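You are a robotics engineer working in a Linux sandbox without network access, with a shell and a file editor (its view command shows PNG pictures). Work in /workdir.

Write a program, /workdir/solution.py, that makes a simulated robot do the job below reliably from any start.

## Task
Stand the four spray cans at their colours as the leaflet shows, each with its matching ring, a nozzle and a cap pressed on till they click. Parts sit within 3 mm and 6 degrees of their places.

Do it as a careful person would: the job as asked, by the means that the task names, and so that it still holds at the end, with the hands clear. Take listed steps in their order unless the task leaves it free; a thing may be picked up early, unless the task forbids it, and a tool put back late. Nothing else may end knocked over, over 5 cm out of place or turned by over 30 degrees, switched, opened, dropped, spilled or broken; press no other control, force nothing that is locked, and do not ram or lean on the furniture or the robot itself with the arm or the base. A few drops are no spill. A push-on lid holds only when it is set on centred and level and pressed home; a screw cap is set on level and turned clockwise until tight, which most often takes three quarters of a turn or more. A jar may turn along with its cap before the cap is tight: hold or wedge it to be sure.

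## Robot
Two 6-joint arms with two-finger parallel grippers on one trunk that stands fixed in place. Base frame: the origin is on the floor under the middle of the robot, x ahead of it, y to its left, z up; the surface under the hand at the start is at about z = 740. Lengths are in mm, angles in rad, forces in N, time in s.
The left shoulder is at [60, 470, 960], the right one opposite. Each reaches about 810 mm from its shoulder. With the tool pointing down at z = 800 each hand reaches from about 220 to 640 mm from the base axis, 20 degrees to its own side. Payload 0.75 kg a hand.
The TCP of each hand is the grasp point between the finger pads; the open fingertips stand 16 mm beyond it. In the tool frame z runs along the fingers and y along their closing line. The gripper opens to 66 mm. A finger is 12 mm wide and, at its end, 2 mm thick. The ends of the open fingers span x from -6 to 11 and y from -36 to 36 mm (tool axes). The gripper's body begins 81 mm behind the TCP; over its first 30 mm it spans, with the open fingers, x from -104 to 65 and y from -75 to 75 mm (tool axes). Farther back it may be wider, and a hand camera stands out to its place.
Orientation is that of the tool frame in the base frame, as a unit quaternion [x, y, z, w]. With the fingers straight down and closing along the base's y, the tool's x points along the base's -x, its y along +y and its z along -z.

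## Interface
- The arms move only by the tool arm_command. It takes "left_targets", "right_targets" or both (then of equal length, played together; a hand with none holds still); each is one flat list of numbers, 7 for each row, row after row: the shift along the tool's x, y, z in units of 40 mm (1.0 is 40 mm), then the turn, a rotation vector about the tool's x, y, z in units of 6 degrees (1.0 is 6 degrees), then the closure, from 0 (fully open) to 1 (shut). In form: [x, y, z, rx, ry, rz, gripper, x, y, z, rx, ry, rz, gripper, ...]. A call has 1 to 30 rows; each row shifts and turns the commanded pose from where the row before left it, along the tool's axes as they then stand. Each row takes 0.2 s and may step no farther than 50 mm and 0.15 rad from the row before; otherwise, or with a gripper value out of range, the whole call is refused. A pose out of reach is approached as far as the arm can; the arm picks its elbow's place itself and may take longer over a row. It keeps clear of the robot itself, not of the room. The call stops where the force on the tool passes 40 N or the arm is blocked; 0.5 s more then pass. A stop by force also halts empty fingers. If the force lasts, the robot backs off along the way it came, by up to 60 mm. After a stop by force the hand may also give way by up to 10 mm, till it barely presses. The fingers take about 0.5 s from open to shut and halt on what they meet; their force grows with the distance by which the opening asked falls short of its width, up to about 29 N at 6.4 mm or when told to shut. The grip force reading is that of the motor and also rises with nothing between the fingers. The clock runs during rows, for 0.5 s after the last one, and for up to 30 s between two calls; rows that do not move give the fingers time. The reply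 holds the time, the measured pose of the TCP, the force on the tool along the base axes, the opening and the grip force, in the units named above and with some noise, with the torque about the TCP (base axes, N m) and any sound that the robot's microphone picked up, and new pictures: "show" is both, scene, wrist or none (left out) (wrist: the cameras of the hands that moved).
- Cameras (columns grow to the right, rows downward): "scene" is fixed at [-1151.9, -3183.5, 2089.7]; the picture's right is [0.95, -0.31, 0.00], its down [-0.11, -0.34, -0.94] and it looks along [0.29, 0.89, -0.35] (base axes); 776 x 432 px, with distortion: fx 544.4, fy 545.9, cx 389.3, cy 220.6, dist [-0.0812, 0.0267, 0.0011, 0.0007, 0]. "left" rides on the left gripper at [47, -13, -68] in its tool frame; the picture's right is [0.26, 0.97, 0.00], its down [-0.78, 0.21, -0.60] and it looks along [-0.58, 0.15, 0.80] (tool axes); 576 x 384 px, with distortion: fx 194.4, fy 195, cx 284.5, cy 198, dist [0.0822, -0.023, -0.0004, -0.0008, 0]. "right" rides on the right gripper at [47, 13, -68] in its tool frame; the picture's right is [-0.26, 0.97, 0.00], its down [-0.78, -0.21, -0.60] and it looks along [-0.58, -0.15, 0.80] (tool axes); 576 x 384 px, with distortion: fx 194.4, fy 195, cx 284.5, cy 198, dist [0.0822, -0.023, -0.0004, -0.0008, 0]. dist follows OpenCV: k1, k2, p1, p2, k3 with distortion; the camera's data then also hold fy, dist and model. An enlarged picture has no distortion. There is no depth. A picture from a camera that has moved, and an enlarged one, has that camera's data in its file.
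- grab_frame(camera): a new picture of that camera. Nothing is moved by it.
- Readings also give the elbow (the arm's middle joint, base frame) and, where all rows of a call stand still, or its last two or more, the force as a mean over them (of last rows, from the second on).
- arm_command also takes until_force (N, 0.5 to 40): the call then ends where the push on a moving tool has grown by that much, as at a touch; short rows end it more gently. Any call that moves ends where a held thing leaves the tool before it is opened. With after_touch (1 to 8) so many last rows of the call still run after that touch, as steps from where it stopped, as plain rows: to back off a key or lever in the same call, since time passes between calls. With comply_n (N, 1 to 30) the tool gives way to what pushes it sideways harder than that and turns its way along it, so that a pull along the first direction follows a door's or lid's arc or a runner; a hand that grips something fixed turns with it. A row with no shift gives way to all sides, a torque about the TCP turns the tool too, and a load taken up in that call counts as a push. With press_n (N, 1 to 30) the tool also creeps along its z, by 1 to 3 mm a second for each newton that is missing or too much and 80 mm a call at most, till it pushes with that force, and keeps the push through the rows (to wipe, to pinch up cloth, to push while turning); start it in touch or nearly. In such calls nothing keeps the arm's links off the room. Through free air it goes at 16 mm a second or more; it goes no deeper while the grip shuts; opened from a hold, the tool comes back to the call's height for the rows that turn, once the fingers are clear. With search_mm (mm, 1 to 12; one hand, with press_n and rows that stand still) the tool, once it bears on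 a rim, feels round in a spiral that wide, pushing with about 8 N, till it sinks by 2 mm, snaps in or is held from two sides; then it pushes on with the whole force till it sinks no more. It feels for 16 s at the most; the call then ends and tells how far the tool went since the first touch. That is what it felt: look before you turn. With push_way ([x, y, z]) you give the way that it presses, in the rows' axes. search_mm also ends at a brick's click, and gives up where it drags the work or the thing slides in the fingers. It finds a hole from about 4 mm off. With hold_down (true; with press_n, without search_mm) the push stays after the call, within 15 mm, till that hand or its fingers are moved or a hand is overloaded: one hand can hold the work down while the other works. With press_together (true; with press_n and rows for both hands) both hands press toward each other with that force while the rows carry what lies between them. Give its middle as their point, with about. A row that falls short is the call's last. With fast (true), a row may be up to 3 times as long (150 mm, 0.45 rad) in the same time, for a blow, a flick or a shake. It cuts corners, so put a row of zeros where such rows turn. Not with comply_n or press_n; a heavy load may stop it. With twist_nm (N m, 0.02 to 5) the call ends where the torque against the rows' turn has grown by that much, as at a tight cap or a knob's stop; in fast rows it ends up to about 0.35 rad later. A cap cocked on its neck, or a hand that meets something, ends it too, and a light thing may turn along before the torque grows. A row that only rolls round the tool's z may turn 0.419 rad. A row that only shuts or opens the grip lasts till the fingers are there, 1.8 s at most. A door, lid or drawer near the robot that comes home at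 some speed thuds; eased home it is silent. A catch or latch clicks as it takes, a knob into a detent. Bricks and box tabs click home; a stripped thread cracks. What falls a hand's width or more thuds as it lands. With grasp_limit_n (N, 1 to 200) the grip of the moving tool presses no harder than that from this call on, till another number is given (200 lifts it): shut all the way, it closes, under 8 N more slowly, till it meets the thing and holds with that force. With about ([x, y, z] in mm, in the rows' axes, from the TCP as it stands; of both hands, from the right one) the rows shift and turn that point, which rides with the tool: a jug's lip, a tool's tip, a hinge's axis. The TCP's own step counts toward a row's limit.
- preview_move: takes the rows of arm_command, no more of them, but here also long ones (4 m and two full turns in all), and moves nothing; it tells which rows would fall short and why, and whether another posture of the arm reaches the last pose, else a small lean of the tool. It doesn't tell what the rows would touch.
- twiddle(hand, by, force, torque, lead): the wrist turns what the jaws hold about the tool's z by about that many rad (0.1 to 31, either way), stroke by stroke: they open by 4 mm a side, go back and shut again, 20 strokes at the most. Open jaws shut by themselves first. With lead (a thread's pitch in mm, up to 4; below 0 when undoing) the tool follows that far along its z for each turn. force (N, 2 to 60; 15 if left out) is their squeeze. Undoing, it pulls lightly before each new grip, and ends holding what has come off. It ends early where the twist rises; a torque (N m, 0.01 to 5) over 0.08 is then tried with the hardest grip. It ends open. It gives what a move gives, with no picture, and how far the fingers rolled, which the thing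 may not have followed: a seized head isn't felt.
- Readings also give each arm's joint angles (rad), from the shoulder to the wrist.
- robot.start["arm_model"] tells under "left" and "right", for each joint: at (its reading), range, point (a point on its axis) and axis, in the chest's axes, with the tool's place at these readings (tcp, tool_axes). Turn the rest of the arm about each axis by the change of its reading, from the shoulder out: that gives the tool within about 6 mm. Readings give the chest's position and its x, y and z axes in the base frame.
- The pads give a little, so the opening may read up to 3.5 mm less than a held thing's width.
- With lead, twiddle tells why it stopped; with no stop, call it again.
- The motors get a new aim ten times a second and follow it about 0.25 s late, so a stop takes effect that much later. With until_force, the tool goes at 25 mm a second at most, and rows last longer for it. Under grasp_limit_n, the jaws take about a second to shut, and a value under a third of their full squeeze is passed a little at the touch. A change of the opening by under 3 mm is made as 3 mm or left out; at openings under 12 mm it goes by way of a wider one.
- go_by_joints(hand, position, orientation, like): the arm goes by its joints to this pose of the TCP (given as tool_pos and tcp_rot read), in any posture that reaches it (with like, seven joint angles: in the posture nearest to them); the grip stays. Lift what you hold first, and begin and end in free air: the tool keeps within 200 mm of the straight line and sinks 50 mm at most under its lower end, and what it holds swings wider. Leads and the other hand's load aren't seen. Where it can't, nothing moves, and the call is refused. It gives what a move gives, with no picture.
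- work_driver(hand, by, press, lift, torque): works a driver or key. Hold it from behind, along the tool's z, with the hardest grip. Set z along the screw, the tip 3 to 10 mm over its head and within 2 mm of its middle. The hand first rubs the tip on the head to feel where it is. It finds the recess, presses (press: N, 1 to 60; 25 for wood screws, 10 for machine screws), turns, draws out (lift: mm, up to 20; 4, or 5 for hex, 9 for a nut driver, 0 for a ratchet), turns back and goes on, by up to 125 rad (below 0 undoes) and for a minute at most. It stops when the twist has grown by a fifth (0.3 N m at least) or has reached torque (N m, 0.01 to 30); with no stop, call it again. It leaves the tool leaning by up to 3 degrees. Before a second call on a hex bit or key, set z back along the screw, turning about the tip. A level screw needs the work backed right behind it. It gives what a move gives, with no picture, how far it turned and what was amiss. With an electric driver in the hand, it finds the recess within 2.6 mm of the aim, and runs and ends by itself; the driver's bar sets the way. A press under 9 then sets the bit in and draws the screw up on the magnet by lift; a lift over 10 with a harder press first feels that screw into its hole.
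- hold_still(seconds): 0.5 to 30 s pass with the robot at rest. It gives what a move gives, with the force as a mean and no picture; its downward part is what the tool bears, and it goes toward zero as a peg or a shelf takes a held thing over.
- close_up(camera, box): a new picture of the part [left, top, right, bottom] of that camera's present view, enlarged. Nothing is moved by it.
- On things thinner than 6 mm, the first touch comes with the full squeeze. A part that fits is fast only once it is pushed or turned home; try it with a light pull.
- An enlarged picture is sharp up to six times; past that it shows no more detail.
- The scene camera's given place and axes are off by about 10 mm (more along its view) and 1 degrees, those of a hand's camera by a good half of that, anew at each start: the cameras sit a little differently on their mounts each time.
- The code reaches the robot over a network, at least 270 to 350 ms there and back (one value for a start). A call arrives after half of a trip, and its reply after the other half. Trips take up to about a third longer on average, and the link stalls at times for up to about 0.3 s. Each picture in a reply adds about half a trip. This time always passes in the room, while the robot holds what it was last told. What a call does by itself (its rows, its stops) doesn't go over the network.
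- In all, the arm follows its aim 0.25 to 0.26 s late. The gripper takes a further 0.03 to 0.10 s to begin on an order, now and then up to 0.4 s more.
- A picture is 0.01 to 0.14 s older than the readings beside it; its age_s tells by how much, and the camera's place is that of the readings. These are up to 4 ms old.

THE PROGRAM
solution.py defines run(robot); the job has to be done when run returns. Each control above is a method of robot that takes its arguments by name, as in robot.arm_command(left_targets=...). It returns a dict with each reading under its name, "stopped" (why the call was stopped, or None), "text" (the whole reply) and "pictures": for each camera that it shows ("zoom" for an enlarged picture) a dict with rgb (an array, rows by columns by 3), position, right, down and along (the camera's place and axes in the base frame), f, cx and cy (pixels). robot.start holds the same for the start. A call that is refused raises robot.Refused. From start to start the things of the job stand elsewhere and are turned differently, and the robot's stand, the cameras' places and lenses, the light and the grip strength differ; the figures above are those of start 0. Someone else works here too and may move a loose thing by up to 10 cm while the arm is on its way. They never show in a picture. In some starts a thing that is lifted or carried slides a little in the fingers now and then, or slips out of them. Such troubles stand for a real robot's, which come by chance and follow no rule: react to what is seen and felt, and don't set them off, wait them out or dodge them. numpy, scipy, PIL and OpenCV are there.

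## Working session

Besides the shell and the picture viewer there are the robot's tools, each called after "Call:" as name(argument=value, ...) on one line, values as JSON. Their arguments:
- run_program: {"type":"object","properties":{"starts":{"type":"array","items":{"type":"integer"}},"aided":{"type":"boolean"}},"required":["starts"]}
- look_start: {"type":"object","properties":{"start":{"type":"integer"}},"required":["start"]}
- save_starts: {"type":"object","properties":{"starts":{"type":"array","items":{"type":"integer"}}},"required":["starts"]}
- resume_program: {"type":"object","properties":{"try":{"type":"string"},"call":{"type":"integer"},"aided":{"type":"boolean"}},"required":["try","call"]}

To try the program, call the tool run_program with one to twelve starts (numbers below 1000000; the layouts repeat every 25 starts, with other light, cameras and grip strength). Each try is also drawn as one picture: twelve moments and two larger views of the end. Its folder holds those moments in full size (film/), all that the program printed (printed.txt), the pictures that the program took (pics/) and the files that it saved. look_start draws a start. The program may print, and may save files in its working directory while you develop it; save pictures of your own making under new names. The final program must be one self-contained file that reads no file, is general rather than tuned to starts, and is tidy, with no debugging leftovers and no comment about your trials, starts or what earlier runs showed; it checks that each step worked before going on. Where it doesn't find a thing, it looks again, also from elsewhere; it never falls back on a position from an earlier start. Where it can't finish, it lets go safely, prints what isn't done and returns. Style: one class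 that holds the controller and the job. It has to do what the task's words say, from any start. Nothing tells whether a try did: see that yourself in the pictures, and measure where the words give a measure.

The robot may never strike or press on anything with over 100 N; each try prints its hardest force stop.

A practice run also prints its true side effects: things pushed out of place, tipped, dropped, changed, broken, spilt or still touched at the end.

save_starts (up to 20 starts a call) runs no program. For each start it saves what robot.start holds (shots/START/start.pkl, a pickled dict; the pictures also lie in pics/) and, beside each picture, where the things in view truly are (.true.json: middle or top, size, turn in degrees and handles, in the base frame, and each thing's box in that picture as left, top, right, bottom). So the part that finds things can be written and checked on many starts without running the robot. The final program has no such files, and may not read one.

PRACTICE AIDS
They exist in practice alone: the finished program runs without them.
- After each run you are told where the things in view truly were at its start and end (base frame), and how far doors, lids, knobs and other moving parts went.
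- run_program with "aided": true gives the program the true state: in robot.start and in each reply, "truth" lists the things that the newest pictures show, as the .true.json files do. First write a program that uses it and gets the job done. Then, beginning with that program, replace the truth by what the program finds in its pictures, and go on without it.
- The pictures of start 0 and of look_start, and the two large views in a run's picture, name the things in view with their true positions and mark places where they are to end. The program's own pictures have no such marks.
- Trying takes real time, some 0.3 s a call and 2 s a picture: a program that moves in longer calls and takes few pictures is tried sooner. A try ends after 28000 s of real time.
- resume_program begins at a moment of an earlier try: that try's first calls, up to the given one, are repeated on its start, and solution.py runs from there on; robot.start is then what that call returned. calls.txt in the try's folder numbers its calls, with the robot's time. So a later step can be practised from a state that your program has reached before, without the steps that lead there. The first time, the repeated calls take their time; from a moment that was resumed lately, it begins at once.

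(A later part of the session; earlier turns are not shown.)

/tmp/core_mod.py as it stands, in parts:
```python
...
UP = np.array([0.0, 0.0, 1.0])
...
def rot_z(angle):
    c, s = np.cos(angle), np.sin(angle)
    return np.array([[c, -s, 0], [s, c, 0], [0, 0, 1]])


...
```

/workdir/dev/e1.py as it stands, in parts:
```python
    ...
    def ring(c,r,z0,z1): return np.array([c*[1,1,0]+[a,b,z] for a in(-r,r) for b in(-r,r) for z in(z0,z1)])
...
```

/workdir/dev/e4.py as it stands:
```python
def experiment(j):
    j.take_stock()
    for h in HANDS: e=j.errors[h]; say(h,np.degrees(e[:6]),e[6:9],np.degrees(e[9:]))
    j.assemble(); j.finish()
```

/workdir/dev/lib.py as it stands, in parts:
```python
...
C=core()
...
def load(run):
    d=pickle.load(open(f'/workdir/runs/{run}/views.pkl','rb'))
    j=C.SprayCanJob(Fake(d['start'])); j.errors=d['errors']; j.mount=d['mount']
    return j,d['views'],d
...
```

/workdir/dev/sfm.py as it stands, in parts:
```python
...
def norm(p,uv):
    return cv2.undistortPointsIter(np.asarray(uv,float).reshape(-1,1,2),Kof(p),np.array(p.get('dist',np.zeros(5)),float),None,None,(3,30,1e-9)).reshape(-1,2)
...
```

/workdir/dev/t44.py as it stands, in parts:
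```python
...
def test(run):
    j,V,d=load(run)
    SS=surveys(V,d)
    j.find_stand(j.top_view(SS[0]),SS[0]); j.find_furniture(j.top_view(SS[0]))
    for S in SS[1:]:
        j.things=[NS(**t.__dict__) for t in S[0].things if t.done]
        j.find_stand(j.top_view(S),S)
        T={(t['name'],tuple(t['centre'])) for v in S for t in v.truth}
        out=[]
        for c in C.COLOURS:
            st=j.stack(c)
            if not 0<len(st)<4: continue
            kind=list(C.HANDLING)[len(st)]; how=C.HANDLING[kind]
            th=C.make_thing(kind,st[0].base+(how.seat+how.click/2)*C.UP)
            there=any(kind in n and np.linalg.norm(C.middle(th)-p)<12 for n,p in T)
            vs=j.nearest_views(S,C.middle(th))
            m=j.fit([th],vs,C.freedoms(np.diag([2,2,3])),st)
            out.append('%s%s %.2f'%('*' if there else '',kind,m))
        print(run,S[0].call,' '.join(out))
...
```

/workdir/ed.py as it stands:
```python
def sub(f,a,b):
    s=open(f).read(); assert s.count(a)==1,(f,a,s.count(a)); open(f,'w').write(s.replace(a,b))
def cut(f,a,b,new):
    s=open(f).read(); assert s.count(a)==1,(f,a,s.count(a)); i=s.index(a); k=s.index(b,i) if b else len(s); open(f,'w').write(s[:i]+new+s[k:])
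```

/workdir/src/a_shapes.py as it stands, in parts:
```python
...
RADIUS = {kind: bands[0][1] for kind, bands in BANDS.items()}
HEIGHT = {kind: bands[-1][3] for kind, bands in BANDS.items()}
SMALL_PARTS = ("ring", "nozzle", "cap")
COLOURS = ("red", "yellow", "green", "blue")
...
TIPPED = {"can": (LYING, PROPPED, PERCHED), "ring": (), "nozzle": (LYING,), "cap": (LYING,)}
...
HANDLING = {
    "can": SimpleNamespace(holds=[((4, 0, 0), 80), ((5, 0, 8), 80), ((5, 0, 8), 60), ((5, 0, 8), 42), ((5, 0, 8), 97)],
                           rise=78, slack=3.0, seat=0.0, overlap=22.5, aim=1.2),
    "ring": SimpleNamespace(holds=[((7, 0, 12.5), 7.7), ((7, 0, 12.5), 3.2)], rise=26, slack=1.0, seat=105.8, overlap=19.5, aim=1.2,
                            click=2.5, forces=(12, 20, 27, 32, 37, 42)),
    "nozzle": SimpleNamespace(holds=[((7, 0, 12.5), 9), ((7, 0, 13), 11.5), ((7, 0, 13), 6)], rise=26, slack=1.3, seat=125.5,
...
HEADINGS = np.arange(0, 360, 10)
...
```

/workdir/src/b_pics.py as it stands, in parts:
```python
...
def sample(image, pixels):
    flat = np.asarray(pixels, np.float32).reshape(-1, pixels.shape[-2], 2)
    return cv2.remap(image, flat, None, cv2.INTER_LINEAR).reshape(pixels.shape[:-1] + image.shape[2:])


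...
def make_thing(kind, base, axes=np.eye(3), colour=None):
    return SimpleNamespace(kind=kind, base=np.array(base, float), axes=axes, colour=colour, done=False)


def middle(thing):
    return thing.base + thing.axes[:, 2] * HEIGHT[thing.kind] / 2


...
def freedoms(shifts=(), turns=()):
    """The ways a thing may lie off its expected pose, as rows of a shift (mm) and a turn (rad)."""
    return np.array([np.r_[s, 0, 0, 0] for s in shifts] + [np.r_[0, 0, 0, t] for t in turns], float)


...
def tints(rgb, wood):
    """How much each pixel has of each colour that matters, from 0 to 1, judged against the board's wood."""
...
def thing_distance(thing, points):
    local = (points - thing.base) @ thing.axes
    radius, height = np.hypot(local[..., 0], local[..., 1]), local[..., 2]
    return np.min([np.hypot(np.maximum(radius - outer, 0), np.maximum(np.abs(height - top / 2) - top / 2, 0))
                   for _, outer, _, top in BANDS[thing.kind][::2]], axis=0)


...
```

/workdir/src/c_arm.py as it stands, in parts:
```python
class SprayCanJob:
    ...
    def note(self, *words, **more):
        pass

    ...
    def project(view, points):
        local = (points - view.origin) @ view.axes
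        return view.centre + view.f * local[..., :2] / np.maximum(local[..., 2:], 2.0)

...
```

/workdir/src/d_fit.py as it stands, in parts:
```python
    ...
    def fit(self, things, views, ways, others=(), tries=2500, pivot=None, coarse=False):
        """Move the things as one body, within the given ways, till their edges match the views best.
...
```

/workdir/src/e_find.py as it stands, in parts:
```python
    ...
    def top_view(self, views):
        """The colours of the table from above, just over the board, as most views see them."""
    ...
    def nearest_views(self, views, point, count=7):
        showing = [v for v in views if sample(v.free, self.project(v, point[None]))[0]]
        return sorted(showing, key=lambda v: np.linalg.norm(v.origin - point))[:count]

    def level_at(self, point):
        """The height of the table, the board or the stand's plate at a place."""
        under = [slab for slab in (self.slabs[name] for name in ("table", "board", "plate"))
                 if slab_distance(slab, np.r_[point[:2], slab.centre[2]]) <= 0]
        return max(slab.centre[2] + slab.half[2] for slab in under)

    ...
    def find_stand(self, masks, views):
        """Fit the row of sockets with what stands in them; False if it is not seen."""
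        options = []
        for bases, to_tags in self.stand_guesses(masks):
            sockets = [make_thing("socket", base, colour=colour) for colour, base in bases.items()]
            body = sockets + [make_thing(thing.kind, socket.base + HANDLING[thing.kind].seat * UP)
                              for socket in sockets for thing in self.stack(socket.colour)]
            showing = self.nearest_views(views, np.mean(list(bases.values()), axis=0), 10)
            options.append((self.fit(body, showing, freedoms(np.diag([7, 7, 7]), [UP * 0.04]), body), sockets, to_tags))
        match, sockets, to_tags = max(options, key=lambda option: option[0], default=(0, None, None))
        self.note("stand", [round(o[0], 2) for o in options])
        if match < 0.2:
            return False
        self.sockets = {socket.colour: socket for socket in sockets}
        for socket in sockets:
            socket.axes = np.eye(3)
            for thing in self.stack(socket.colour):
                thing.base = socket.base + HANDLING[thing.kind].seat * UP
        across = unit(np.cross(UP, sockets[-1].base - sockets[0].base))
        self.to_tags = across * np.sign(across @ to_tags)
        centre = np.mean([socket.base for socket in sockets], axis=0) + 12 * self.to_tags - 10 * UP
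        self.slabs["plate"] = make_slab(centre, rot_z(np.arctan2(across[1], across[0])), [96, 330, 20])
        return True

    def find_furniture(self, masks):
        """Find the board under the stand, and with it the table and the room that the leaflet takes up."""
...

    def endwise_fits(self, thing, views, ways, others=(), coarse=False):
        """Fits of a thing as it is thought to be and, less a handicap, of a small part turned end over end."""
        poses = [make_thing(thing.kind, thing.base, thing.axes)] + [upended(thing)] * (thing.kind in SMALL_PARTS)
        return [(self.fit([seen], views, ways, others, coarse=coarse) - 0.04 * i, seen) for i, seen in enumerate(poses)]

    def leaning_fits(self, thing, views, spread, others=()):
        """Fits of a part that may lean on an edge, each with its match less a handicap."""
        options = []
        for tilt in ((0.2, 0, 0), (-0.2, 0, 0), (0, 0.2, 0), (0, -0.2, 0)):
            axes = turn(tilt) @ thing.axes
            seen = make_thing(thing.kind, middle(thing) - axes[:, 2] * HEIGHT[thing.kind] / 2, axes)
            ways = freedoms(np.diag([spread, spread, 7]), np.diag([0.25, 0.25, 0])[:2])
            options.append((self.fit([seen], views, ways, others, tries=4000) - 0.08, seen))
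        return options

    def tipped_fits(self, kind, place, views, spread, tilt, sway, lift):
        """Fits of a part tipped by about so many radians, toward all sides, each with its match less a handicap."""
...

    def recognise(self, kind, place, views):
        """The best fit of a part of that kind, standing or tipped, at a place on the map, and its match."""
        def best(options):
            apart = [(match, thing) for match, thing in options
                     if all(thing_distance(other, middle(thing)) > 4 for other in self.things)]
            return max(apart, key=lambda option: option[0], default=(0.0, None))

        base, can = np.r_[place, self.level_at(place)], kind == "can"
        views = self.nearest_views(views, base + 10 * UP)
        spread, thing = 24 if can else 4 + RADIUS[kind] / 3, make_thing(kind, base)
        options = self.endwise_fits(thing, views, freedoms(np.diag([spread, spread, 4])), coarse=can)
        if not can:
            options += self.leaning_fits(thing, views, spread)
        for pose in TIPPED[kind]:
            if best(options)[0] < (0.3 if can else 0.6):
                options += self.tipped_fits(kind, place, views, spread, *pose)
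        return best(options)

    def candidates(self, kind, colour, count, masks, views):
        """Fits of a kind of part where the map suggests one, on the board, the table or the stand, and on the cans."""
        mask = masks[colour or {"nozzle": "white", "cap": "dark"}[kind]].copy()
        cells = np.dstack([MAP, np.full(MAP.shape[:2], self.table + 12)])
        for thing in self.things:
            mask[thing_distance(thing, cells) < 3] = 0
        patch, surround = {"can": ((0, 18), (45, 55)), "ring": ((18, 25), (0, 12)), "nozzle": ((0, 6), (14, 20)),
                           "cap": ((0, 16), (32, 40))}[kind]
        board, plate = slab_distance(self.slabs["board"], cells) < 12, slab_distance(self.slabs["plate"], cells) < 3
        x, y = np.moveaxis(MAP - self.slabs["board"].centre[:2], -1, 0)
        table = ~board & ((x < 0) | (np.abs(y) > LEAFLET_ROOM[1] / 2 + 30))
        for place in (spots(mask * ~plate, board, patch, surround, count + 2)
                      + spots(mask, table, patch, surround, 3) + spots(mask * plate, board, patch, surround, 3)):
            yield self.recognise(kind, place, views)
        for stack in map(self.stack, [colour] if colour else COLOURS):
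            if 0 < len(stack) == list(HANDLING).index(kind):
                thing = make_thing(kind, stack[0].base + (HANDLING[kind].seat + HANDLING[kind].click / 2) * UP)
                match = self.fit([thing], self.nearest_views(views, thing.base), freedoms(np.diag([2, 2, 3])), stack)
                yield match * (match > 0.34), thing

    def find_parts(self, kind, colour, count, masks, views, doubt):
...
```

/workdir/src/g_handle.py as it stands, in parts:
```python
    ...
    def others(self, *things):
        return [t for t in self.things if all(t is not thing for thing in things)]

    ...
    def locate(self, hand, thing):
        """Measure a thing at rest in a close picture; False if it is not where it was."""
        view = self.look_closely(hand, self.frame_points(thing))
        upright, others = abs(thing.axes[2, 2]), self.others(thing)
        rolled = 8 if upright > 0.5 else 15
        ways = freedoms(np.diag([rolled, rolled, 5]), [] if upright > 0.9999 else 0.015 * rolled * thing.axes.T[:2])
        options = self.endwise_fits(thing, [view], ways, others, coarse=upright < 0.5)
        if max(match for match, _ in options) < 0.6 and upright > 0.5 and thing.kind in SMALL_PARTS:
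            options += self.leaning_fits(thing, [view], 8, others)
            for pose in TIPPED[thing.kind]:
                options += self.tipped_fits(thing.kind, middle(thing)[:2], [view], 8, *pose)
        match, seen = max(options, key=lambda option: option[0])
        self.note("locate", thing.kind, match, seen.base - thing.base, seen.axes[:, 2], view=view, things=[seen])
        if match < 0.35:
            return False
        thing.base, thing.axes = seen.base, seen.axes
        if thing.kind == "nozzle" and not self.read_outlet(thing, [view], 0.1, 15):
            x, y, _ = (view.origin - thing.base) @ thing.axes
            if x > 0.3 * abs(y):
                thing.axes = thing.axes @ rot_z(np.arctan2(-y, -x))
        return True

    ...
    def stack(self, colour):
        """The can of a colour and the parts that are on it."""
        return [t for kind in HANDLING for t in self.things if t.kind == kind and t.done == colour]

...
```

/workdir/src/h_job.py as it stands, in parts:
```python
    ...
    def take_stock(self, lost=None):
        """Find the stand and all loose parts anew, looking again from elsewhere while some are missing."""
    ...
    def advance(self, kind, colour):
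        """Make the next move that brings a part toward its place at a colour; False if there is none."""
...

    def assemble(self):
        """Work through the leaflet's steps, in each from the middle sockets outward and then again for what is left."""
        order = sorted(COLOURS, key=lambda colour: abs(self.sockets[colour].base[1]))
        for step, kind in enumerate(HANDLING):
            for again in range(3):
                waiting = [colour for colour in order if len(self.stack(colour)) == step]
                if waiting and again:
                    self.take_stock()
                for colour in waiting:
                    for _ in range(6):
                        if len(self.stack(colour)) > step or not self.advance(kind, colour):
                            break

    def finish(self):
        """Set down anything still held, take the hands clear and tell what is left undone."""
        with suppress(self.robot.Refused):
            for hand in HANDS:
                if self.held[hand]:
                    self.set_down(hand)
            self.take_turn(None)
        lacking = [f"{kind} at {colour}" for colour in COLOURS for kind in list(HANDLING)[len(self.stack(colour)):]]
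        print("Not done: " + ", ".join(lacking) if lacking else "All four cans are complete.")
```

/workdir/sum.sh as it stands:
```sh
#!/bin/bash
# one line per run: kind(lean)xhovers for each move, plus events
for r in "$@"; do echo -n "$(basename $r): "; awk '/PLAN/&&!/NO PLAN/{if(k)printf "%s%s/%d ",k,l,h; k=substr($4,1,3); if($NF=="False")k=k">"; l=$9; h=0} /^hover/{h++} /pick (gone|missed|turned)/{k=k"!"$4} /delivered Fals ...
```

View /tmp/m.png

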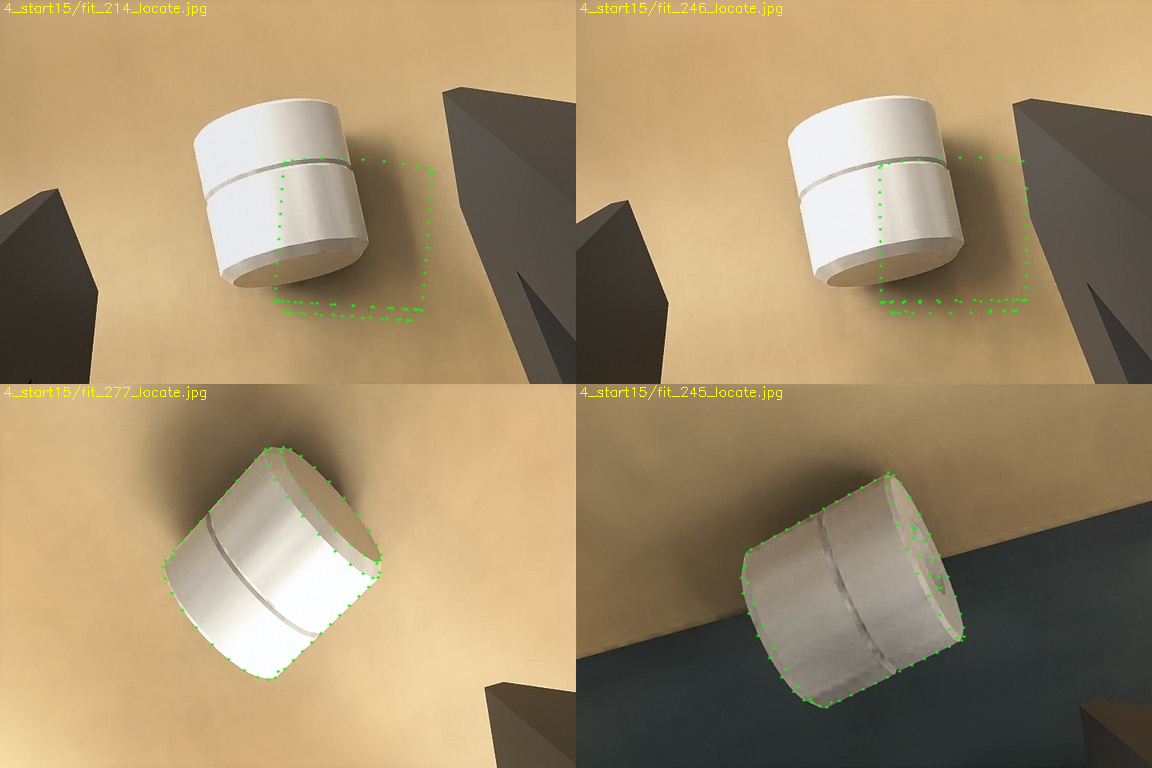

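```bash
cd /workdir && python3 - <<'E'
from ed import *
f='src/e_find.py'
cut(f,'    def recognise(','    def candidates(','''    def recognise(self, kind, base, views, spread, others):
        """The best fit of a part of that kind near a place, standing or tipped, clear of the others; and its match."""
        def best(options):
            apart = [(match, thing) for match, thing in options
                     if all(thing_distance(other, middle(thing)) > 4 or other.done for other in others)]
            return max(apart, key=lambda option: option[0], default=(0.0, None))

        thing, can = make_thing(kind, base), kind == "can"
        options = self.endwise_fits(thing, views, freedoms(np.diag([spread, spread, 4])), coarse=can)
        if not can:
            options += self.leaning_fits(thing, views, spread)
        for pose in TIPPED[kind]:
            if best(options)[0] < (0.3 if can else 0.6):
                options += self.tipped_fits(kind, base[:2], views, spread, *pose)
        return best(options)

    def coloured(self, ring, views, colour):
        """How much of a ring's slope has the colour in the views; a bare can's shoulder has much the same edges."""
        points = ring.base + rot_z_all(np.arange(0, 360, 15)) @ [22.0, 0.0, 10.0]
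        seen = np.array([sample(view.rgb, self.project(view, points)) for view in views])
        return tints(seen, self.wood)[colour].mean()

''')
sub(f,''' > 4 or other.done for other in others)]''',''' > 4 for other in others)]''')
sub(f,'''            yield self.recognise(kind, place, views)
''','''            base, spread = np.r_[place, self.level_at(place)], 24 if kind == "can" else 4 + RADIUS[kind] / 3
            yield self.recognise(kind, base, self.nearest_views(views, base + 10 * UP), spread, self.things)
''')
sub(f,'''                match = self.fit([thing], self.nearest_views(views, thing.base), freedoms(np.diag([2, 2, 3])), stack)
                yield match * (match > 0.34), thing
''','''                showing = self.nearest_views(views, thing.base)
                if not colour or self.coloured(thing, showing, colour) > 0.5:
                    yield self.fit([thing], showing, freedoms(np.diag([2, 2, 3])), stack), thing
''')
sub(f,'rot_z_all(np.arange(0, 360, 15)) @ [22.0, 0.0, 10.0]','np.array([rot_z(angle) for angle in np.radians(HEADINGS)]) @ [22.0, 0.0, 10.0]')
sub(f,'''    def endwise_fits(self, thing, views, ways, others=(), coarse=False):''','''    def endwise_fits(self, thing, views, ways, others=(), coarse=False):''')
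sub(f,'''    def leaning_fits(self, thing, views, spread, others=()):''','''    def leaning_fits(self, thing, views, spread):''')
sub(f,'''self.fit([seen], views, ways, others, tries=4000) - 0.08''','''self.fit([seen], views, ways, tries=4000) - 0.08''')
cut('src/g_handle.py','''        upright, others = abs(thing.axes[2, 2])''','''        match, seen = max(options, key=lambda option: option[0])
        self.note("locate"''','''        others = self.others(thing)
        turns = [] if abs(thing.axes[2, 2]) > 0.9999 else 0.12 * thing.axes.T[:2]
        options = self.endwise_fits(thing, [view], freedoms(np.diag([8, 8, 5]), turns), others)
        if thing.kind in SMALL_PARTS and max(match for match, _ in options) < 0.6:
            options.append(self.recognise(thing.kind, middle(thing) - UP * HEIGHT[thing.kind] / 2, [view], 10, others))
''')
sub('src/g_handle.py','''seen.base - thing.base, seen.axes[:, 2], view=view, things=[seen])
        if match < 0.35''','''seen.base - thing.base, seen.axes[:, 2], view=view, things=[seen])
        if match < 0.35''')
sub('dev/t44.py',"""            out.append('%s%s %.2f'%('*' if there else '',kind,m))""","""            cm=j.fit([C.make_thing('can',st[0].base)],j.nearest_views(S,C.middle(st[0])),C.freedoms(np.diag([2,2,2])),st[1:]+list(j.sockets.values()))
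            out.append('%s%s %.2f%s (can %.2f)'%('*' if there else '',kind,m,' c%.2f'%j.coloured(th,vs,c) if kind=='ring' else '',cm))""")
E
cat > dev/t46.py <<'E'
from lib import *
from types import SimpleNamespace as NS
def test(run,L):
    j,V,d=load(run)
    views=V[:30]
    j.find_stand(j.top_view(views),views); j.find_furniture(j.top_view(views))
    for n,kind in L:
        v=V[n]
        t=min([t for t in v.things if t.kind==kind],key=lambda t:np.linalg.norm(t.base-v.tcp)); th=NS(**t.__dict__)
        j.things=[x for x in v.things if x is not t]+[th]
        j.look_closely=lambda *a:v
        j.note=lambda *a,**k: print(run,n,kind,t.axes[:,2],'->',round(a[2],2),a[3],a[4]) if a[0]=='locate' else 0
        j.locate(v.hand,th)
test('024_start15',[(n,'nozzle') for n in (211,214,245,246,277)])
test('021_start6',[(67,'nozzle'),(103,'nozzle')]); test('018_start10',[(44,'ring')])
E
cd dev && (python3 t46.py > /tmp/a.txt 2>&1 & python3 t44.py 024_start4 023_start15 023_start4 024_start21 >/tmp/b.txt 2>&1; wait; cat /tmp/a.txt /tmp/b.txt)
```

```text
024_start15 211 nozzle [0.87 0.5  0.  ] -> 0.8 [12.    7.96  0.52] [-0.85 -0.53 -0.  ]
024_start15 214 nozzle [1. 0. 0.] -> 0.9 [-0.03 -0.36 -0.02] [ 1.    0.01 -0.  ]
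024_start15 245 nozzle [0. 0. 1.] -> 0.67 [ 1.61 -8.64  8.93] [-0.24  0.97  0.  ]
024_start15 246 nozzle [1.   0.01 0.  ] -> 0.88 [0.19 1.56 0.46] [ 1.    0.01 -0.  ]
024_start15 277 nozzle [0. 0. 1.] -> 0.82 [-6.41  0.87  7.55] [1.   0.01 0.  ]
021_start6 67 nozzle [0. 0. 1.] -> 0.1 [ 2.5  -9.75  4.93] [0. 0. 1.]
021_start6 103 nozzle [0. 0. 1.] -> 0.64 [-0.33  0.09 -0.91] [0.02 0.01 1.  ]
018_start10 44 ring [0. 0. 1.] -> 0.11 [9.02 6.89 7.54] [0.27 0.31 0.91]
024_start4 236 ring 0.29 c0.00 (can 0.47) ring 0.24 c0.00 (can 0.46) ring 0.20 c0.01 (can 0.43) ring 0.22 c0.00 (can 0.48)
024_start4 347 ring 0.29 c0.00 (can 0.47) ring 0.23 c0.00 (can 0.46) ring 0.19 c0.00 (can 0.42) nozzle 0.03 (can 0.53)
024_start4 574 ring 0.01 c0.12 (can 0.07) nozzle 0.03 (can 0.54) nozzle 0.06 (can 0.46) nozzle 0.03 (can 0.53)
024_start4 680 ring 0.01 c0.12 (can 0.08) nozzle 0.03 (can 0.54) nozzle 0.04 (can 0.45) nozzle 0.03 (can 0.53)
024_start4 784 ring 0.01 c0.12 (can 0.07) nozzle 0.07 (can 0.55) nozzle 0.05 (can 0.46) nozzle 0.02 (can 0.54)
024_start4 885 ring 0.02 c0.12 (can 0.07) nozzle 0.08 (can 0.54) nozzle 0.05 (can 0.46) nozzle 0.03 (can 0.53)
024_start4 990 ring 0.02 c0.12 (can 0.07) nozzle 0.03 (can 0.54) nozzle 0.06 (can 0.45) nozzle 0.03 (can 0.53)
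024_start4 1093 ring 0.01 c0.12 (can 0.07) nozzle 0.08 (can 0.55) nozzle 0.06 (can 0.46) nozzle 0.04 (can 0.53)
024_start4 1241 ring 0.01 c0.12 (can 0.07) nozzle 0.03 (can 0.54) nozzle 0.05 (can 0.45) nozzle 0.04 (can 0.53)
024_start4 1380 ring 0.01 c0.13 (can 0.08) nozzle 0.02 (can 0.55) nozzle 0.06 (can 0.46) nozzle 0.03 (can 0.54)
024_start4 1675 ring 0.02 c0.12 (can 0.07) nozzle 0.03 (can 0.54) nozzle 0.05 (can 0.46) nozzle 0.04 (can 0.53)
024_start4 1809 ring 0.02 c0.12 (can 0.07) nozzle 0.01 (can 0.55) nozzle 0.06 (can 0.46) cap 0.09 (can 0.52)
024_start4 1980 ring -0.01 c0.13 (can 0.07) cap 0.13 (can 0.52) cap 0.08 (can 0.45) cap 0.05 (can 0.52)
024_start4 2060 ring -0.00 c0.12 (can 0.08) cap 0.11 (can 0.53) cap 0.08 (can 0.45) cap 0.09 (can 0.52)
023_start15 277 ring 0.23 c0.00 (can 0.50) ring 0.28 c0.00 (can 0.53) ring 0.25 c0.00 (can 0.51) ring 0.28 c0.00 (can 0.52)
023_start15 494 ring 0.23 c0.00 (can 0.49) *ring 0.52 c0.48 (can 0.49) ring 0.27 c0.00 (can 0.52) ring 0.28 c0.00 (can 0.52)
023_start15 690 nozzle 0.06 (can 0.56) *ring 0.52 c0.49 (can 0.49) nozzle 0.03 (can 0.55) nozzle -0.01 (can 0.60)
023_start15 800 nozzle 0.05 (can 0.56) *ring 0.51 c0.49 (can 0.49) cap 0.04 (can 0.53) nozzle 0.00 (can 0.59)
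023_start15 986 cap 0.14 (can 0.55) *ring 0.51 c0.48 (can 0.49) cap 0.07 (can 0.54) cap 0.14 (can 0.57)
023_start15 1065 cap 0.13 (can 0.55) *ring 0.51 c0.49 (can 0.49) cap 0.08 (can 0.54) cap 0.14 (can 0.57)
023_start4 282 ring 0.28 c0.00 (can 0.46) ring 0.23 c0.00 (can 0.47) *ring 0.40 c0.74 (can 0.40) nozzle 0.02 (can 0.51)
023_start4 581 nozzle 0.06 (can 0.53) nozzle 0.01 (can 0.54) *ring 0.42 c0.72 (can 0.41) nozzle 0.03 (can 0.52)
023_start4 680 nozzle 0.06 (can 0.53) nozzle 0.03 (can 0.54) *ring 0.42 c0.72 (can 0.41) nozzle 0.03 (can 0.53)
023_start4 953 cap 0.10 (can 0.53) cap 0.13 (can 0.52) *ring 0.42 c0.72 (can 0.41) cap 0.04 (can 0.51)
024_start21 281 ring 0.22 c0.00 (can 0.47) *ring 0.54 c0.49 (can 0.48) ring 0.24 c0.00 (can 0.50) ring 0.27 c0.00 (can 0.52)
024_start21 365 ring 0.21 c0.00 (can 0.47) *ring 0.54 c0.51 (can 0.49) ring 0.22 c0.00 (can 0.50) ring 0.27 c0.00 (can 0.52)
024_start21 544 nozzle 0.07 (can 0.52) nozzle 0.01 (can 0.55) nozzle 0.03 (can 0.54) ring 0.24 c0.00 (can 0.51)
024_start21 695 nozzle 0.07 (can 0.52) nozzle 0.00 (can 0.56) nozzle 0.03 (can 0.55) nozzle 0.06 (can 0.59)
024_start21 801 nozzle 0.08 (can 0.53) nozzle 0.01 (can 0.56) nozzle 0.04 (can 0.55) nozzle 0.06 (can 0.58)
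024_start21 984 cap 0.10 (can 0.53) nozzle -0.02 (can 0.56) cap 0.12 (can 0.51) cap 0.12 (can 0.56)
024_start21 1173 nozzle 0.02 (can 0.53) *cap 0.54 (can 0.43) cap 0.11 (can 0.55)
```

```bash
cd /workdir && python3 - <<'E'
from ed import *
f='src/e_find.py'
sub(f,'self.coloured(thing, showing, colour) > 0.5','self.coloured(thing, showing, colour) > 0.3')
sub(f,'''        for socket in sockets:
            socket.axes = np.eye(3)
            for thing in self.stack(socket.colour):
                thing.base = socket.base + HANDLING[thing.kind].seat * UP
''','''        for socket in sockets:
            socket.axes, stack, can = np.eye(3), self.stack(socket.colour), make_thing("can", socket.base)
            for thing in stack:
                thing.base = socket.base + HANDLING[thing.kind].seat * UP
            showing = self.nearest_views(views, middle(can))
            if stack and self.fit([can], showing, freedoms(np.diag([2, 2, 2])), stack[1:] + sockets) < 0.18:
                self.things = self.others(*stack)
''')
sub(f,'''"""Fit the row of sockets with what stands in them; False if it is not seen."""''','''"""Fit the row of sockets with what stands in them, and forget cans that no longer do; False if not seen."""''')
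f='src/h_job.py'
cut(f,'    def assemble(self):','    def finish(','''    def assemble(self):
        """Work through the leaflet's steps, in each from the middle sockets outward; then again for what is left."""
        order = sorted(COLOURS, key=lambda colour: abs(self.sockets[colour].base[1]))
        for step, kind in 2 * list(enumerate(HANDLING)):
            for again in (False, True):
                waiting = [colour for colour in order if len(self.stack(colour)) == step]
                if waiting and again:
                    self.take_stock()
                for colour in waiting:
                    for _ in range(8):
                        if len(self.stack(colour)) != step or not self.advance(kind, colour):
                            break

''')
E
./mk.sh dev/e4.py
```

```text
(no output)
```

Call:
run_program(starts=[2,7,16,18,19,20], aided=true)

```text
start 2: the program ran to its end; ended at 1369 s after 660 calls; force stops 0; side effects: none; picture: runs/025_start2/film.png
truly, at the start (base frame, mm): can stand middle [523.0, 49.0, 764.0], turned 95.0 degrees; red spray can middle [410.0, 303.0, 813.0], turned -88.0 degrees; yellow spray can middle [499.0, 541.0, 766.0], turned -178.0 degrees; green spray can middle [548.0, 318.0, 813.0], turned 40.0 degrees; blue spray can middle [388.0, 534.0, 766.0], turned 178.0 degrees; red colour ring middle [386.0, 15.0, 754.0], turned -88.0 degrees; white nozzle middle [304.0, 143.0, 755.0], turned -88.0 degrees; black safety cap middle [429.0, -187.0, 763.0], turned -88.0 degrees; yellow colour ring middle [359.0, 225.0, 754.0], turned 131.0 degrees; white nozzle middle [306.0, 83.0, 755.0], turned -88.0 degrees; black safety cap middle [439.0, -342.0, 760.0], turned -127.0 degrees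; green colour ring middle [382.0, -127.0, 754.0], turned 14.0 degrees; white nozzle middle [308.0, 23.0, 755.0], turned -88.0 degrees; black safety cap middle [523.0, -206.0, 763.0], turned -16.0 degrees; blue colour ring middle [383.0, 98.0, 754.0], turned -88.0 degrees; white nozzle middle [338.0, -36.0, 755.0], turned 154.0 degrees
truly, at the end (base frame, mm): can stand middle [523.0, 49.0, 764.0], turned 95.0 degrees; red spray can middle [522.0, -71.0, 823.0], turned -74.0 degrees; yellow spray can middle [516.0, 9.0, 823.0], turned 6.0 degrees; green spray can middle [510.0, 88.0, 823.0], turned 14.0 degrees; blue spray can middle [503.0, 169.0, 823.0], turned -42.0 degrees; red colour ring middle [522.0, -71.0, 870.0], turned -103.0 degrees; white nozzle middle [503.0, 169.0, 891.0], turned 95.0 degrees; black safety cap middle [510.0, 88.0, 890.0], turned -34.0 degrees; yellow colour ring middle [516.0, 9.0, 870.0], turned -146.0 degrees; white nozzle middle [306.0, 83.0, 755.0], turned -88.0 degrees; black safety cap middle [439.0, -343.0, 760.0], turned -127.0 degrees; green colour ring middle [510.0, 88.0, 870.0], turned 18.0 degrees; black safety cap middle [503.0, 169.0, 890.0], turned 59.0 degrees; blue colour ring middle [503.0, 169.0, 870.0], turned -74.0 degrees; white nozzle middle [338.0, -36.0, 755.0], turned 154.0 degrees; black safety cap middle [518.0, -298.0, 763.0], turned -18.0 degrees
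Not done: nozzle at red, cap at red, nozzle at yellow, cap at yellow
stacks {'red': 2, 'yellow': 2, 'green': 4, 'blue': 4} cpu 724

start 7: the program ran to its end; ended at 1442 s after 698 calls; force stops 0; side effects: none; picture: runs/025_start7/film.png
truly, at the start (base frame, mm): can stand middle [599.0, 39.0, 764.0], turned -90.0 degrees; red spray can middle [470.0, 249.0, 813.0], turned -97.0 degrees; yellow spray can middle [534.0, 474.0, 805.0], turned -40.0 degrees; green spray can middle [600.0, 270.0, 813.0], turned -37.0 degrees; blue spray can middle [452.0, 383.0, 813.0], turned -2.0 degrees; red colour ring middle [494.0, -2.0, 754.0], turned -90.0 degrees; white nozzle middle [418.0, 130.0, 755.0], turned -90.0 degrees; black safety cap middle [501.0, -232.0, 763.0], turned -73.0 degrees; yellow colour ring middle [495.0, 164.0, 754.0], turned -90.0 degrees; white nozzle middle [418.0, 70.0, 755.0], turned -90.0 degrees; black safety cap middle [559.0, -302.0, 763.0], turned 99.0 degrees; green colour ring middle [469.0, -128.0, 754.0], turned 50.0 degrees; white nozzle middle [419.0, 33.0, 755.0], turned -78.0 degrees; black safety cap middle [652.0, -178.0, 763.0], turned -108.0 degrees; blue colour ring middle [495.0, 81.0, 754.0], turned -90.0 degrees; white nozzle middle [417.0, -50.0, 755.0], turned -90.0 degrees
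truly, at the end (base frame, mm): can stand middle [599.0, 39.0, 764.0], turned -90.0 degrees; red spray can middle [611.0, 158.0, 823.0], turned -147.0 degrees; yellow spray can middle [610.0, 79.0, 823.0], turned -7.0 degrees; green spray can middle [609.0, -1.0, 823.0], turned 34.0 degrees; blue spray can middle [608.0, -81.0, 823.0], turned -11.0 degrees; red colour ring middle [611.0, 158.0, 870.0], turned -73.0 degrees; white nozzle middle [611.0, 158.0, 890.0], turned -90.0 degrees; black safety cap middle [608.0, -81.0, 890.0], turned 27.0 degrees; yellow colour ring middle [610.0, 79.0, 870.0], turned -159.0 degrees; black safety cap middle [610.0, 79.0, 890.0], turned 121.0 degrees; black safety cap middle [611.0, 158.0, 890.0], turned 16.0 degrees
All four cans are complete.
stacks {'red': 4, 'yellow': 4, 'green': 4, 'blue': 4} cpu 150

start 16: the program ran to its end; ended at 1339 s after 681 calls; force stops 0; side effects: none; picture: runs/025_start16/film.png
truly, at the start (base frame, mm): can stand middle [489.0, -5.0, 764.0], turned -90.0 degrees; red spray can middle [417.0, 240.0, 813.0], turned -90.0 degrees; yellow spray can middle [474.0, 481.0, 766.0], turned -176.0 degrees; green spray can middle [485.0, 236.0, 813.0], turned 6.0 degrees; blue spray can middle [373.0, 480.0, 766.0], turned -176.0 degrees; red colour ring middle [384.0, -46.0, 754.0], turned -90.0 degrees; white nozzle middle [307.0, 84.0, 755.0], turned -90.0 degrees; black safety cap middle [359.0, -299.0, 763.0], turned -16.0 degrees; yellow colour ring middle [325.0, 186.0, 754.0], turned -140.0 degrees; white nozzle middle [310.0, 48.0, 755.0], turned -93.0 degrees; black safety cap middle [451.0, -322.0, 763.0], turned -114.0 degrees; green colour ring middle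 [371.0, -169.0, 754.0], turned -161.0 degrees; white nozzle middle [307.0, -36.0, 755.0], turned -90.0 degrees; black safety cap middle [483.0, -231.0, 763.0], turned 140.0 degrees; blue colour ring middle [375.0, 70.0, 754.0], turned -54.0 degrees; white nozzle middle [308.0, -96.0, 755.0], turned -90.0 degrees
truly, at the end (base frame, mm): can stand middle [489.0, -5.0, 764.0], turned -90.0 degrees; red spray can middle [498.0, 114.0, 823.0], turned -111.0 degrees; yellow spray can middle [499.0, 35.0, 823.0], turned 63.0 degrees; green spray can middle [499.0, -46.0, 823.0], turned 87.0 degrees; blue spray can middle [500.0, -125.0, 823.0], turned 64.0 degrees; red colour ring middle [498.0, 114.0, 870.0], turned -59.0 degrees; black safety cap middle [498.0, 114.0, 890.0], turned 37.0 degrees; yellow colour ring middle [499.0, 35.0, 870.0], turned -91.0 degrees; black safety cap middle [499.0, -46.0, 890.0], turned -33.0 degrees; green colour ring middle [499.0, -46.0, 870.0], turned -123.0 degrees; black safety cap middle [499.0, 35.0, 890.0], turned -160.0 degrees; blue colour ring middle [500.0, -125.0, 870.0], turned -68.0 degrees; white nozzle middle [500.0, -125.0, 890.0], turned -88.0 degrees; black safety cap middle [500.0, -125.0, 890.0], turned -68.0 degrees
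All four cans are complete.
stacks {'red': 4, 'yellow': 4, 'green': 4, 'blue': 4} cpu 409

start 18: the program ran to its end; ended at 1398 s after 726 calls; force stops 0; side effects: none; picture: runs/025_start18/film.png
truly, at the start (base frame, mm): can stand middle [490.0, -50.0, 764.0], turned -90.0 degrees; red spray can middle [383.0, 186.0, 813.0], turned -89.0 degrees; yellow spray can middle [509.0, 337.0, 813.0], turned -157.0 degrees; green spray can middle [537.0, 195.0, 813.0], turned 114.0 degrees; blue spray can middle [420.0, 311.0, 813.0], turned -124.0 degrees; red colour ring middle [357.0, -88.0, 754.0], turned -96.0 degrees; white nozzle middle [308.0, 40.0, 755.0], turned -90.0 degrees; black safety cap middle [402.0, -272.0, 763.0], turned -124.0 degrees; yellow colour ring middle [385.0, 75.0, 754.0], turned -90.0 degrees; white nozzle middle [336.0, -29.0, 755.0], turned 153.0 degrees; black safety cap middle [433.0, -407.0, 763.0], turned 47.0 degrees; green colour ring middle [385.0, -174.0, 754.0], turned -90.0 degrees; white nozzle middle [308.0, -80.0, 755.0], turned -90.0 degrees; black safety cap middle [528.0, -321.0, 763.0], turned 8.0 degrees; blue colour ring middle [385.0, -8.0, 754.0], turned -90.0 degrees; white nozzle middle [324.0, -141.0, 755.0], turned -19.0 degrees
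truly, at the end (base frame, mm): can stand middle [489.0, -50.0, 764.0], turned -90.0 degrees; red spray can middle [500.0, 70.0, 823.0], turned -120.0 degrees; yellow spray can middle [499.0, -10.0, 823.0], turned -127.0 degrees; green spray can middle [499.0, -90.0, 823.0], turned 54.0 degrees; blue spray can middle [499.0, -169.0, 823.0], turned -175.0 degrees; red colour ring middle [500.0, 70.0, 870.0], turned -77.0 degrees; black safety cap middle [499.0, -10.0, 890.0], turned 165.0 degrees; black safety cap middle [499.0, -169.0, 890.0], turned 67.0 degrees; green colour ring middle [499.0, -90.0, 870.0], turned -91.0 degrees; black safety cap middle [500.0, 70.0, 890.0], turned 61.0 degrees; blue colour ring middle [499.0, -169.0, 870.0], turned -121.0 degrees; black safety cap middle [499.0, -90.0, 890.0], turned -96.0 degrees
All four cans are complete.
stacks {'red': 4, 'yellow': 4, 'green': 4, 'blue': 4} cpu 129

start 19: the program ran to its end; ended at 1442 s after 740 calls; force stops 0; side effects: none; picture: runs/025_start19/film.png
truly, at the start (base frame, mm): can stand middle [490.0, 50.0, 764.0], turned -90.0 degrees; red spray can middle [420.0, 295.0, 813.0], turned -90.0 degrees; yellow spray can middle [525.0, 409.0, 813.0], turned -67.0 degrees; green spray can middle [538.0, 294.0, 813.0], turned -116.0 degrees; blue spray can middle [443.0, 419.0, 813.0], turned -69.0 degrees; red colour ring middle [385.0, 9.0, 754.0], turned -90.0 degrees; white nozzle middle [308.0, 140.0, 755.0], turned -90.0 degrees; black safety cap middle [365.0, -175.0, 763.0], turned 34.0 degrees; yellow colour ring middle [334.0, 270.0, 754.0], turned 56.0 degrees; white nozzle middle [303.0, 58.0, 755.0], turned -44.0 degrees; black safety cap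 middle [420.0, -275.0, 763.0], turned -90.0 degrees; green colour ring middle [385.0, -74.0, 754.0], turned -90.0 degrees; white nozzle middle [308.0, 20.0, 755.0], turned -90.0 degrees; black safety cap middle [460.0, -199.0, 763.0], turned 138.0 degrees; blue colour ring middle [367.0, 110.0, 754.0], turned 64.0 degrees; white nozzle middle [308.0, -40.0, 755.0], turned -90.0 degrees
truly, at the end (base frame, mm): can stand middle [490.0, 49.0, 764.0], turned -90.0 degrees; red spray can middle [500.0, 170.0, 823.0], turned -110.0 degrees; yellow spray can middle [500.0, 89.0, 823.0], turned -77.0 degrees; green spray can middle [500.0, 9.0, 823.0], turned 159.0 degrees; blue spray can middle [500.0, -71.0, 823.0], turned -139.0 degrees; red colour ring middle [500.0, 170.0, 870.0], turned -60.0 degrees; black safety cap middle [500.0, -71.0, 890.0], turned 74.0 degrees; yellow colour ring middle [500.0, 89.0, 870.0], turned -3.0 degrees; white nozzle middle [500.0, 170.0, 891.0], turned -91.0 degrees; black safety cap middle [500.0, 170.0, 890.0], turned -30.0 degrees; green colour ring middle [500.0, 9.0, 870.0], turned -96.0 degrees; blue colour ring middle [500.0, -71.0, 870.0], turned 45.0 degrees; black safety cap middle [500.0, 89.0, 890.0], turned 159.0 degrees
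All four cans are complete.
stacks {'red': 4, 'yellow': 4, 'green': 4, 'blue': 4} cpu 129

start 20: the program ran to its end; ended at 1476 s after 760 calls; force stops 0; side effects: none; picture: runs/025_start20/film.png
truly, at the start (base frame, mm): can stand middle [493.0, -6.0, 764.0], turned -90.0 degrees; red spray can middle [334.0, 244.0, 813.0], turned 112.0 degrees; yellow spray can middle [439.0, 481.0, 766.0], turned -2.0 degrees; green spray can middle [524.0, 239.0, 813.0], turned -90.0 degrees; blue spray can middle [332.0, 477.0, 766.0], turned 0.0 degrees; red colour ring middle [387.0, -46.0, 754.0], turned -90.0 degrees; white nozzle middle [311.0, 86.0, 755.0], turned -90.0 degrees; black safety cap middle [374.0, -257.0, 763.0], turned 67.0 degrees; yellow colour ring middle [370.0, 149.0, 754.0], turned 139.0 degrees; white nozzle middle [311.0, 26.0, 755.0], turned -90.0 degrees; black safety cap middle [435.0, -360.0, 763.0], turned 53.0 degrees; green colour ring middle [380.0, -165.0, 754.0], turned 136.0 degrees; white nozzle middle [310.0, -34.0, 755.0], turned -90.0 degrees; black safety cap middle [513.0, -214.0, 763.0], turned -66.0 degrees; blue colour ring middle [388.0, 37.0, 754.0], turned -90.0 degrees; white nozzle middle [310.0, -94.0, 755.0], turned -90.0 degrees
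truly, at the end (base frame, mm): can stand middle [493.0, -6.0, 764.0], turned -90.0 degrees; red spray can middle [504.0, 113.0, 823.0], turned 102.0 degrees; yellow spray can middle [503.0, 34.0, 823.0], turned -28.0 degrees; green spray can middle [502.0, -46.0, 823.0], turned 119.0 degrees; blue spray can middle [501.0, -126.0, 823.0], turned -117.0 degrees; red colour ring middle [504.0, 113.0, 870.0], turned -70.0 degrees; black safety cap middle [502.0, -46.0, 890.0], turned 146.0 degrees; yellow colour ring middle [503.0, 34.0, 870.0], turned -162.0 degrees; black safety cap middle [501.0, -126.0, 890.0], turned 113.0 degrees; green colour ring middle [502.0, -46.0, 870.0], turned 175.0 degrees; black safety cap middle [503.0, 34.0, 890.0], turned -109.0 degrees; blue colour ring middle [501.0, -126.0, 870.0], turned -111.0 degrees; white nozzle middle [501.0, -126.0, 890.0], turned -90.0 degrees; black safety cap middle [504.0, 113.0, 890.0], turned -180.0 degrees
All four cans are complete.
stacks {'red': 4, 'yellow': 4, 'green': 4, 'blue': 4} cpu 149
```

```bash
cd /workdir; ./sum.sh runs/025_*; python3 - <<'E'
import json,glob
for s in range(25):
    T={}
    for f in glob.glob(f'shots/{s}/pics/*.true.json'):
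        d=json.load(open(f)); d=d if isinstance(d,list) else d.get('things',d)
        for t in d:
            if 'stand' in t['name']: T=t
    print(s,T.get('centre'),T.get('yaw'),end=' | ')
E
echo; grep -E "PLAN nozzle|NO PLAN" runs/025_start2/log.txt | cut -c1-170
```

```text
025_start16: can50/1 can32/1 can15/1 can>62/0 can15/1 rin25/1 rin25/1 rin25/1 rin25/1 noz25/1 noz25/1 noz15/1 noz15/1 cap44/1 cap32/1 cap>5/0 cap15/1 cap15/1
025_start18: can38/1 can25/1 can>15/0 can32/1 can>5/0 can32/1 rin32/1 rin25/1 rin15/1 rin15/1 noz38/1 noz25/1 noz25/1 noz5/1 cap38/1 cap>5/0 cap25/1 cap25/1 cap5/1
025_start19: can32/2 can>32/0 can25/1 can25/2 can15/1 rin32/1 rin32/1 rin15/1 rin15/1 noz25/1 noz25/1 noz15/1 noz5/1 cap38/1 cap25/1 cap>5/0 cap25/1 cap>5/0 cap15/1
025_start2: can50/1 can>32/0 can25/1 can25/1 can50/1 rin38/1 rin25/1 rin38/1 NOPLAN-nozzle-yellow NOPLAN-nozzle-red rin5/1 noz32/1 NOPLAN-nozzle-yellow NOPLAN-nozzle-red noz5/1 cap>5/0 cap25/1 cap>5/0 NOPLAN-nozzle-yellow NOPLAN-nozzle-red NOPLAN-nozzle-yellow NOPLAN-nozzle-red cap15/1
025_start20: MISSING can50/1 can>44/0 can32/1 can15/1 can>50/0 can15/1 rin32/1 rin25/1 rin25/1 rin25/1 noz25/1 noz25/1 noz15/1 noz15/1 cap44/1 cap32/1 cap>5/0 cap25/1 cap15/1
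025_start7: can62/1 can>70/0 can44/1 can44/1 can32/1 rin50/1 rin44/1 rin38/1 rin32/1 noz50/1 noz44/1 noz44/1 noz32/1 cap50/1 cap44/1 cap>5/0 cap44/1 cap>5/0 cap32/1
0 [550.0, -52.0, 764.0] -89.0 | 1 [490.0, 50.0, 764.0] -90.0 | 2 [523.0, 49.0, 764.0] 95.0 | 3 [587.0, -47.0, 764.0] -89.0 | 4 [443.0, 100.0, 764.0] -91.0 | 5 [541.0, -49.0, 764.0] -92.0 | 6 [440.0, 50.0, 764.0] -90.0 | 7 [599.0, 39.0, 764.0] -90.0 | 8 [540.0, -50.0, 764.0] -90.0 | 9 [490.0, -50.0, 764.0] -90.0 | 10 [591.0, -48.0, 764.0] -91.0 | 11 [532.0, -57.0, 764.0] -91.0 | 12 [490.0, 0.0, 764.0] -90.0 | 13 [497.0, -96.0, 764.0] -90.0 | 14 [588.0, 57.0, 764.0] -89.0 | 15 [440.0, 0.0, 764.0] -90.0 | 16 [489.0, -5.0, 764.0] -90.0 | 17 [540.0, -50.0, 764.0] -90.0 | 18 [490.0, -50.0, 764.0] -90.0 | 19 [490.0, 50.0, 764.0] -90.0 | 20 [493.0, -6.0, 764.0] -90.0 | 21 [440.0, -50.0, 764.0] -90.0 | 22 [497.0, 57.0, 764.0] -90.0 | 23 [488.0, -42.0, 764.0] -89.0 | 24 [490.0, 100.0, 764.0] -90.0 | 
[354 t721] NO PLAN nozzle yellow [array([330.99, -37.75, 750.01]), array([301.91,  22.7 , 749.98]), array([299.78,  83.  , 750.43]), array([298.03, 143.28, 750.64])] 
[354 t721] NO PLAN nozzle red [array([330.99, -37.75, 750.01]), array([301.91,  22.7 , 749.98]), array([299.78,  83.  , 750.43]), array([298.03, 143.28, 750.64])] 
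[354 t721] PLAN nozzle green 20.56 left 9 32 240 0 [301.91  22.7  749.98] [503.72  87.72 886.72] [0. 0. 1.] True 
[391 t828] PLAN nozzle blue 8.31 left 9 5 210 0 [298.03 143.28 750.64] [497.72 166.5  886.7 ] [0. 0. 1.] True 
[482 t974] NO PLAN nozzle yellow [array([331.17, -37.8 , 750.11]), array([299.94,  82.99, 749.73])] 
[482 t974] NO PLAN nozzle red [array([331.17, -37.8 , 750.11]), array([299.94,  82.99, 749.73])] 
[595 t1225] NO PLAN nozzle yellow [array([331.17, -37.8 , 750.11]), array([299.94,  82.99, 749.73])] 
[595 t1225] NO PLAN nozzle red [array([331.17, -37.8 , 750.11]), array([299.94,  82.99, 749.73])] 
[659 t1336] NO PLAN nozzle yellow [array([331.15, -37.65, 750.05]), array([299.92,  82.99, 749.94])] 
[659 t1336] NO PLAN nozzle red [array([331.15, -37.65, 750.05]), array([299.92,  82.99, 749.94])] 
```

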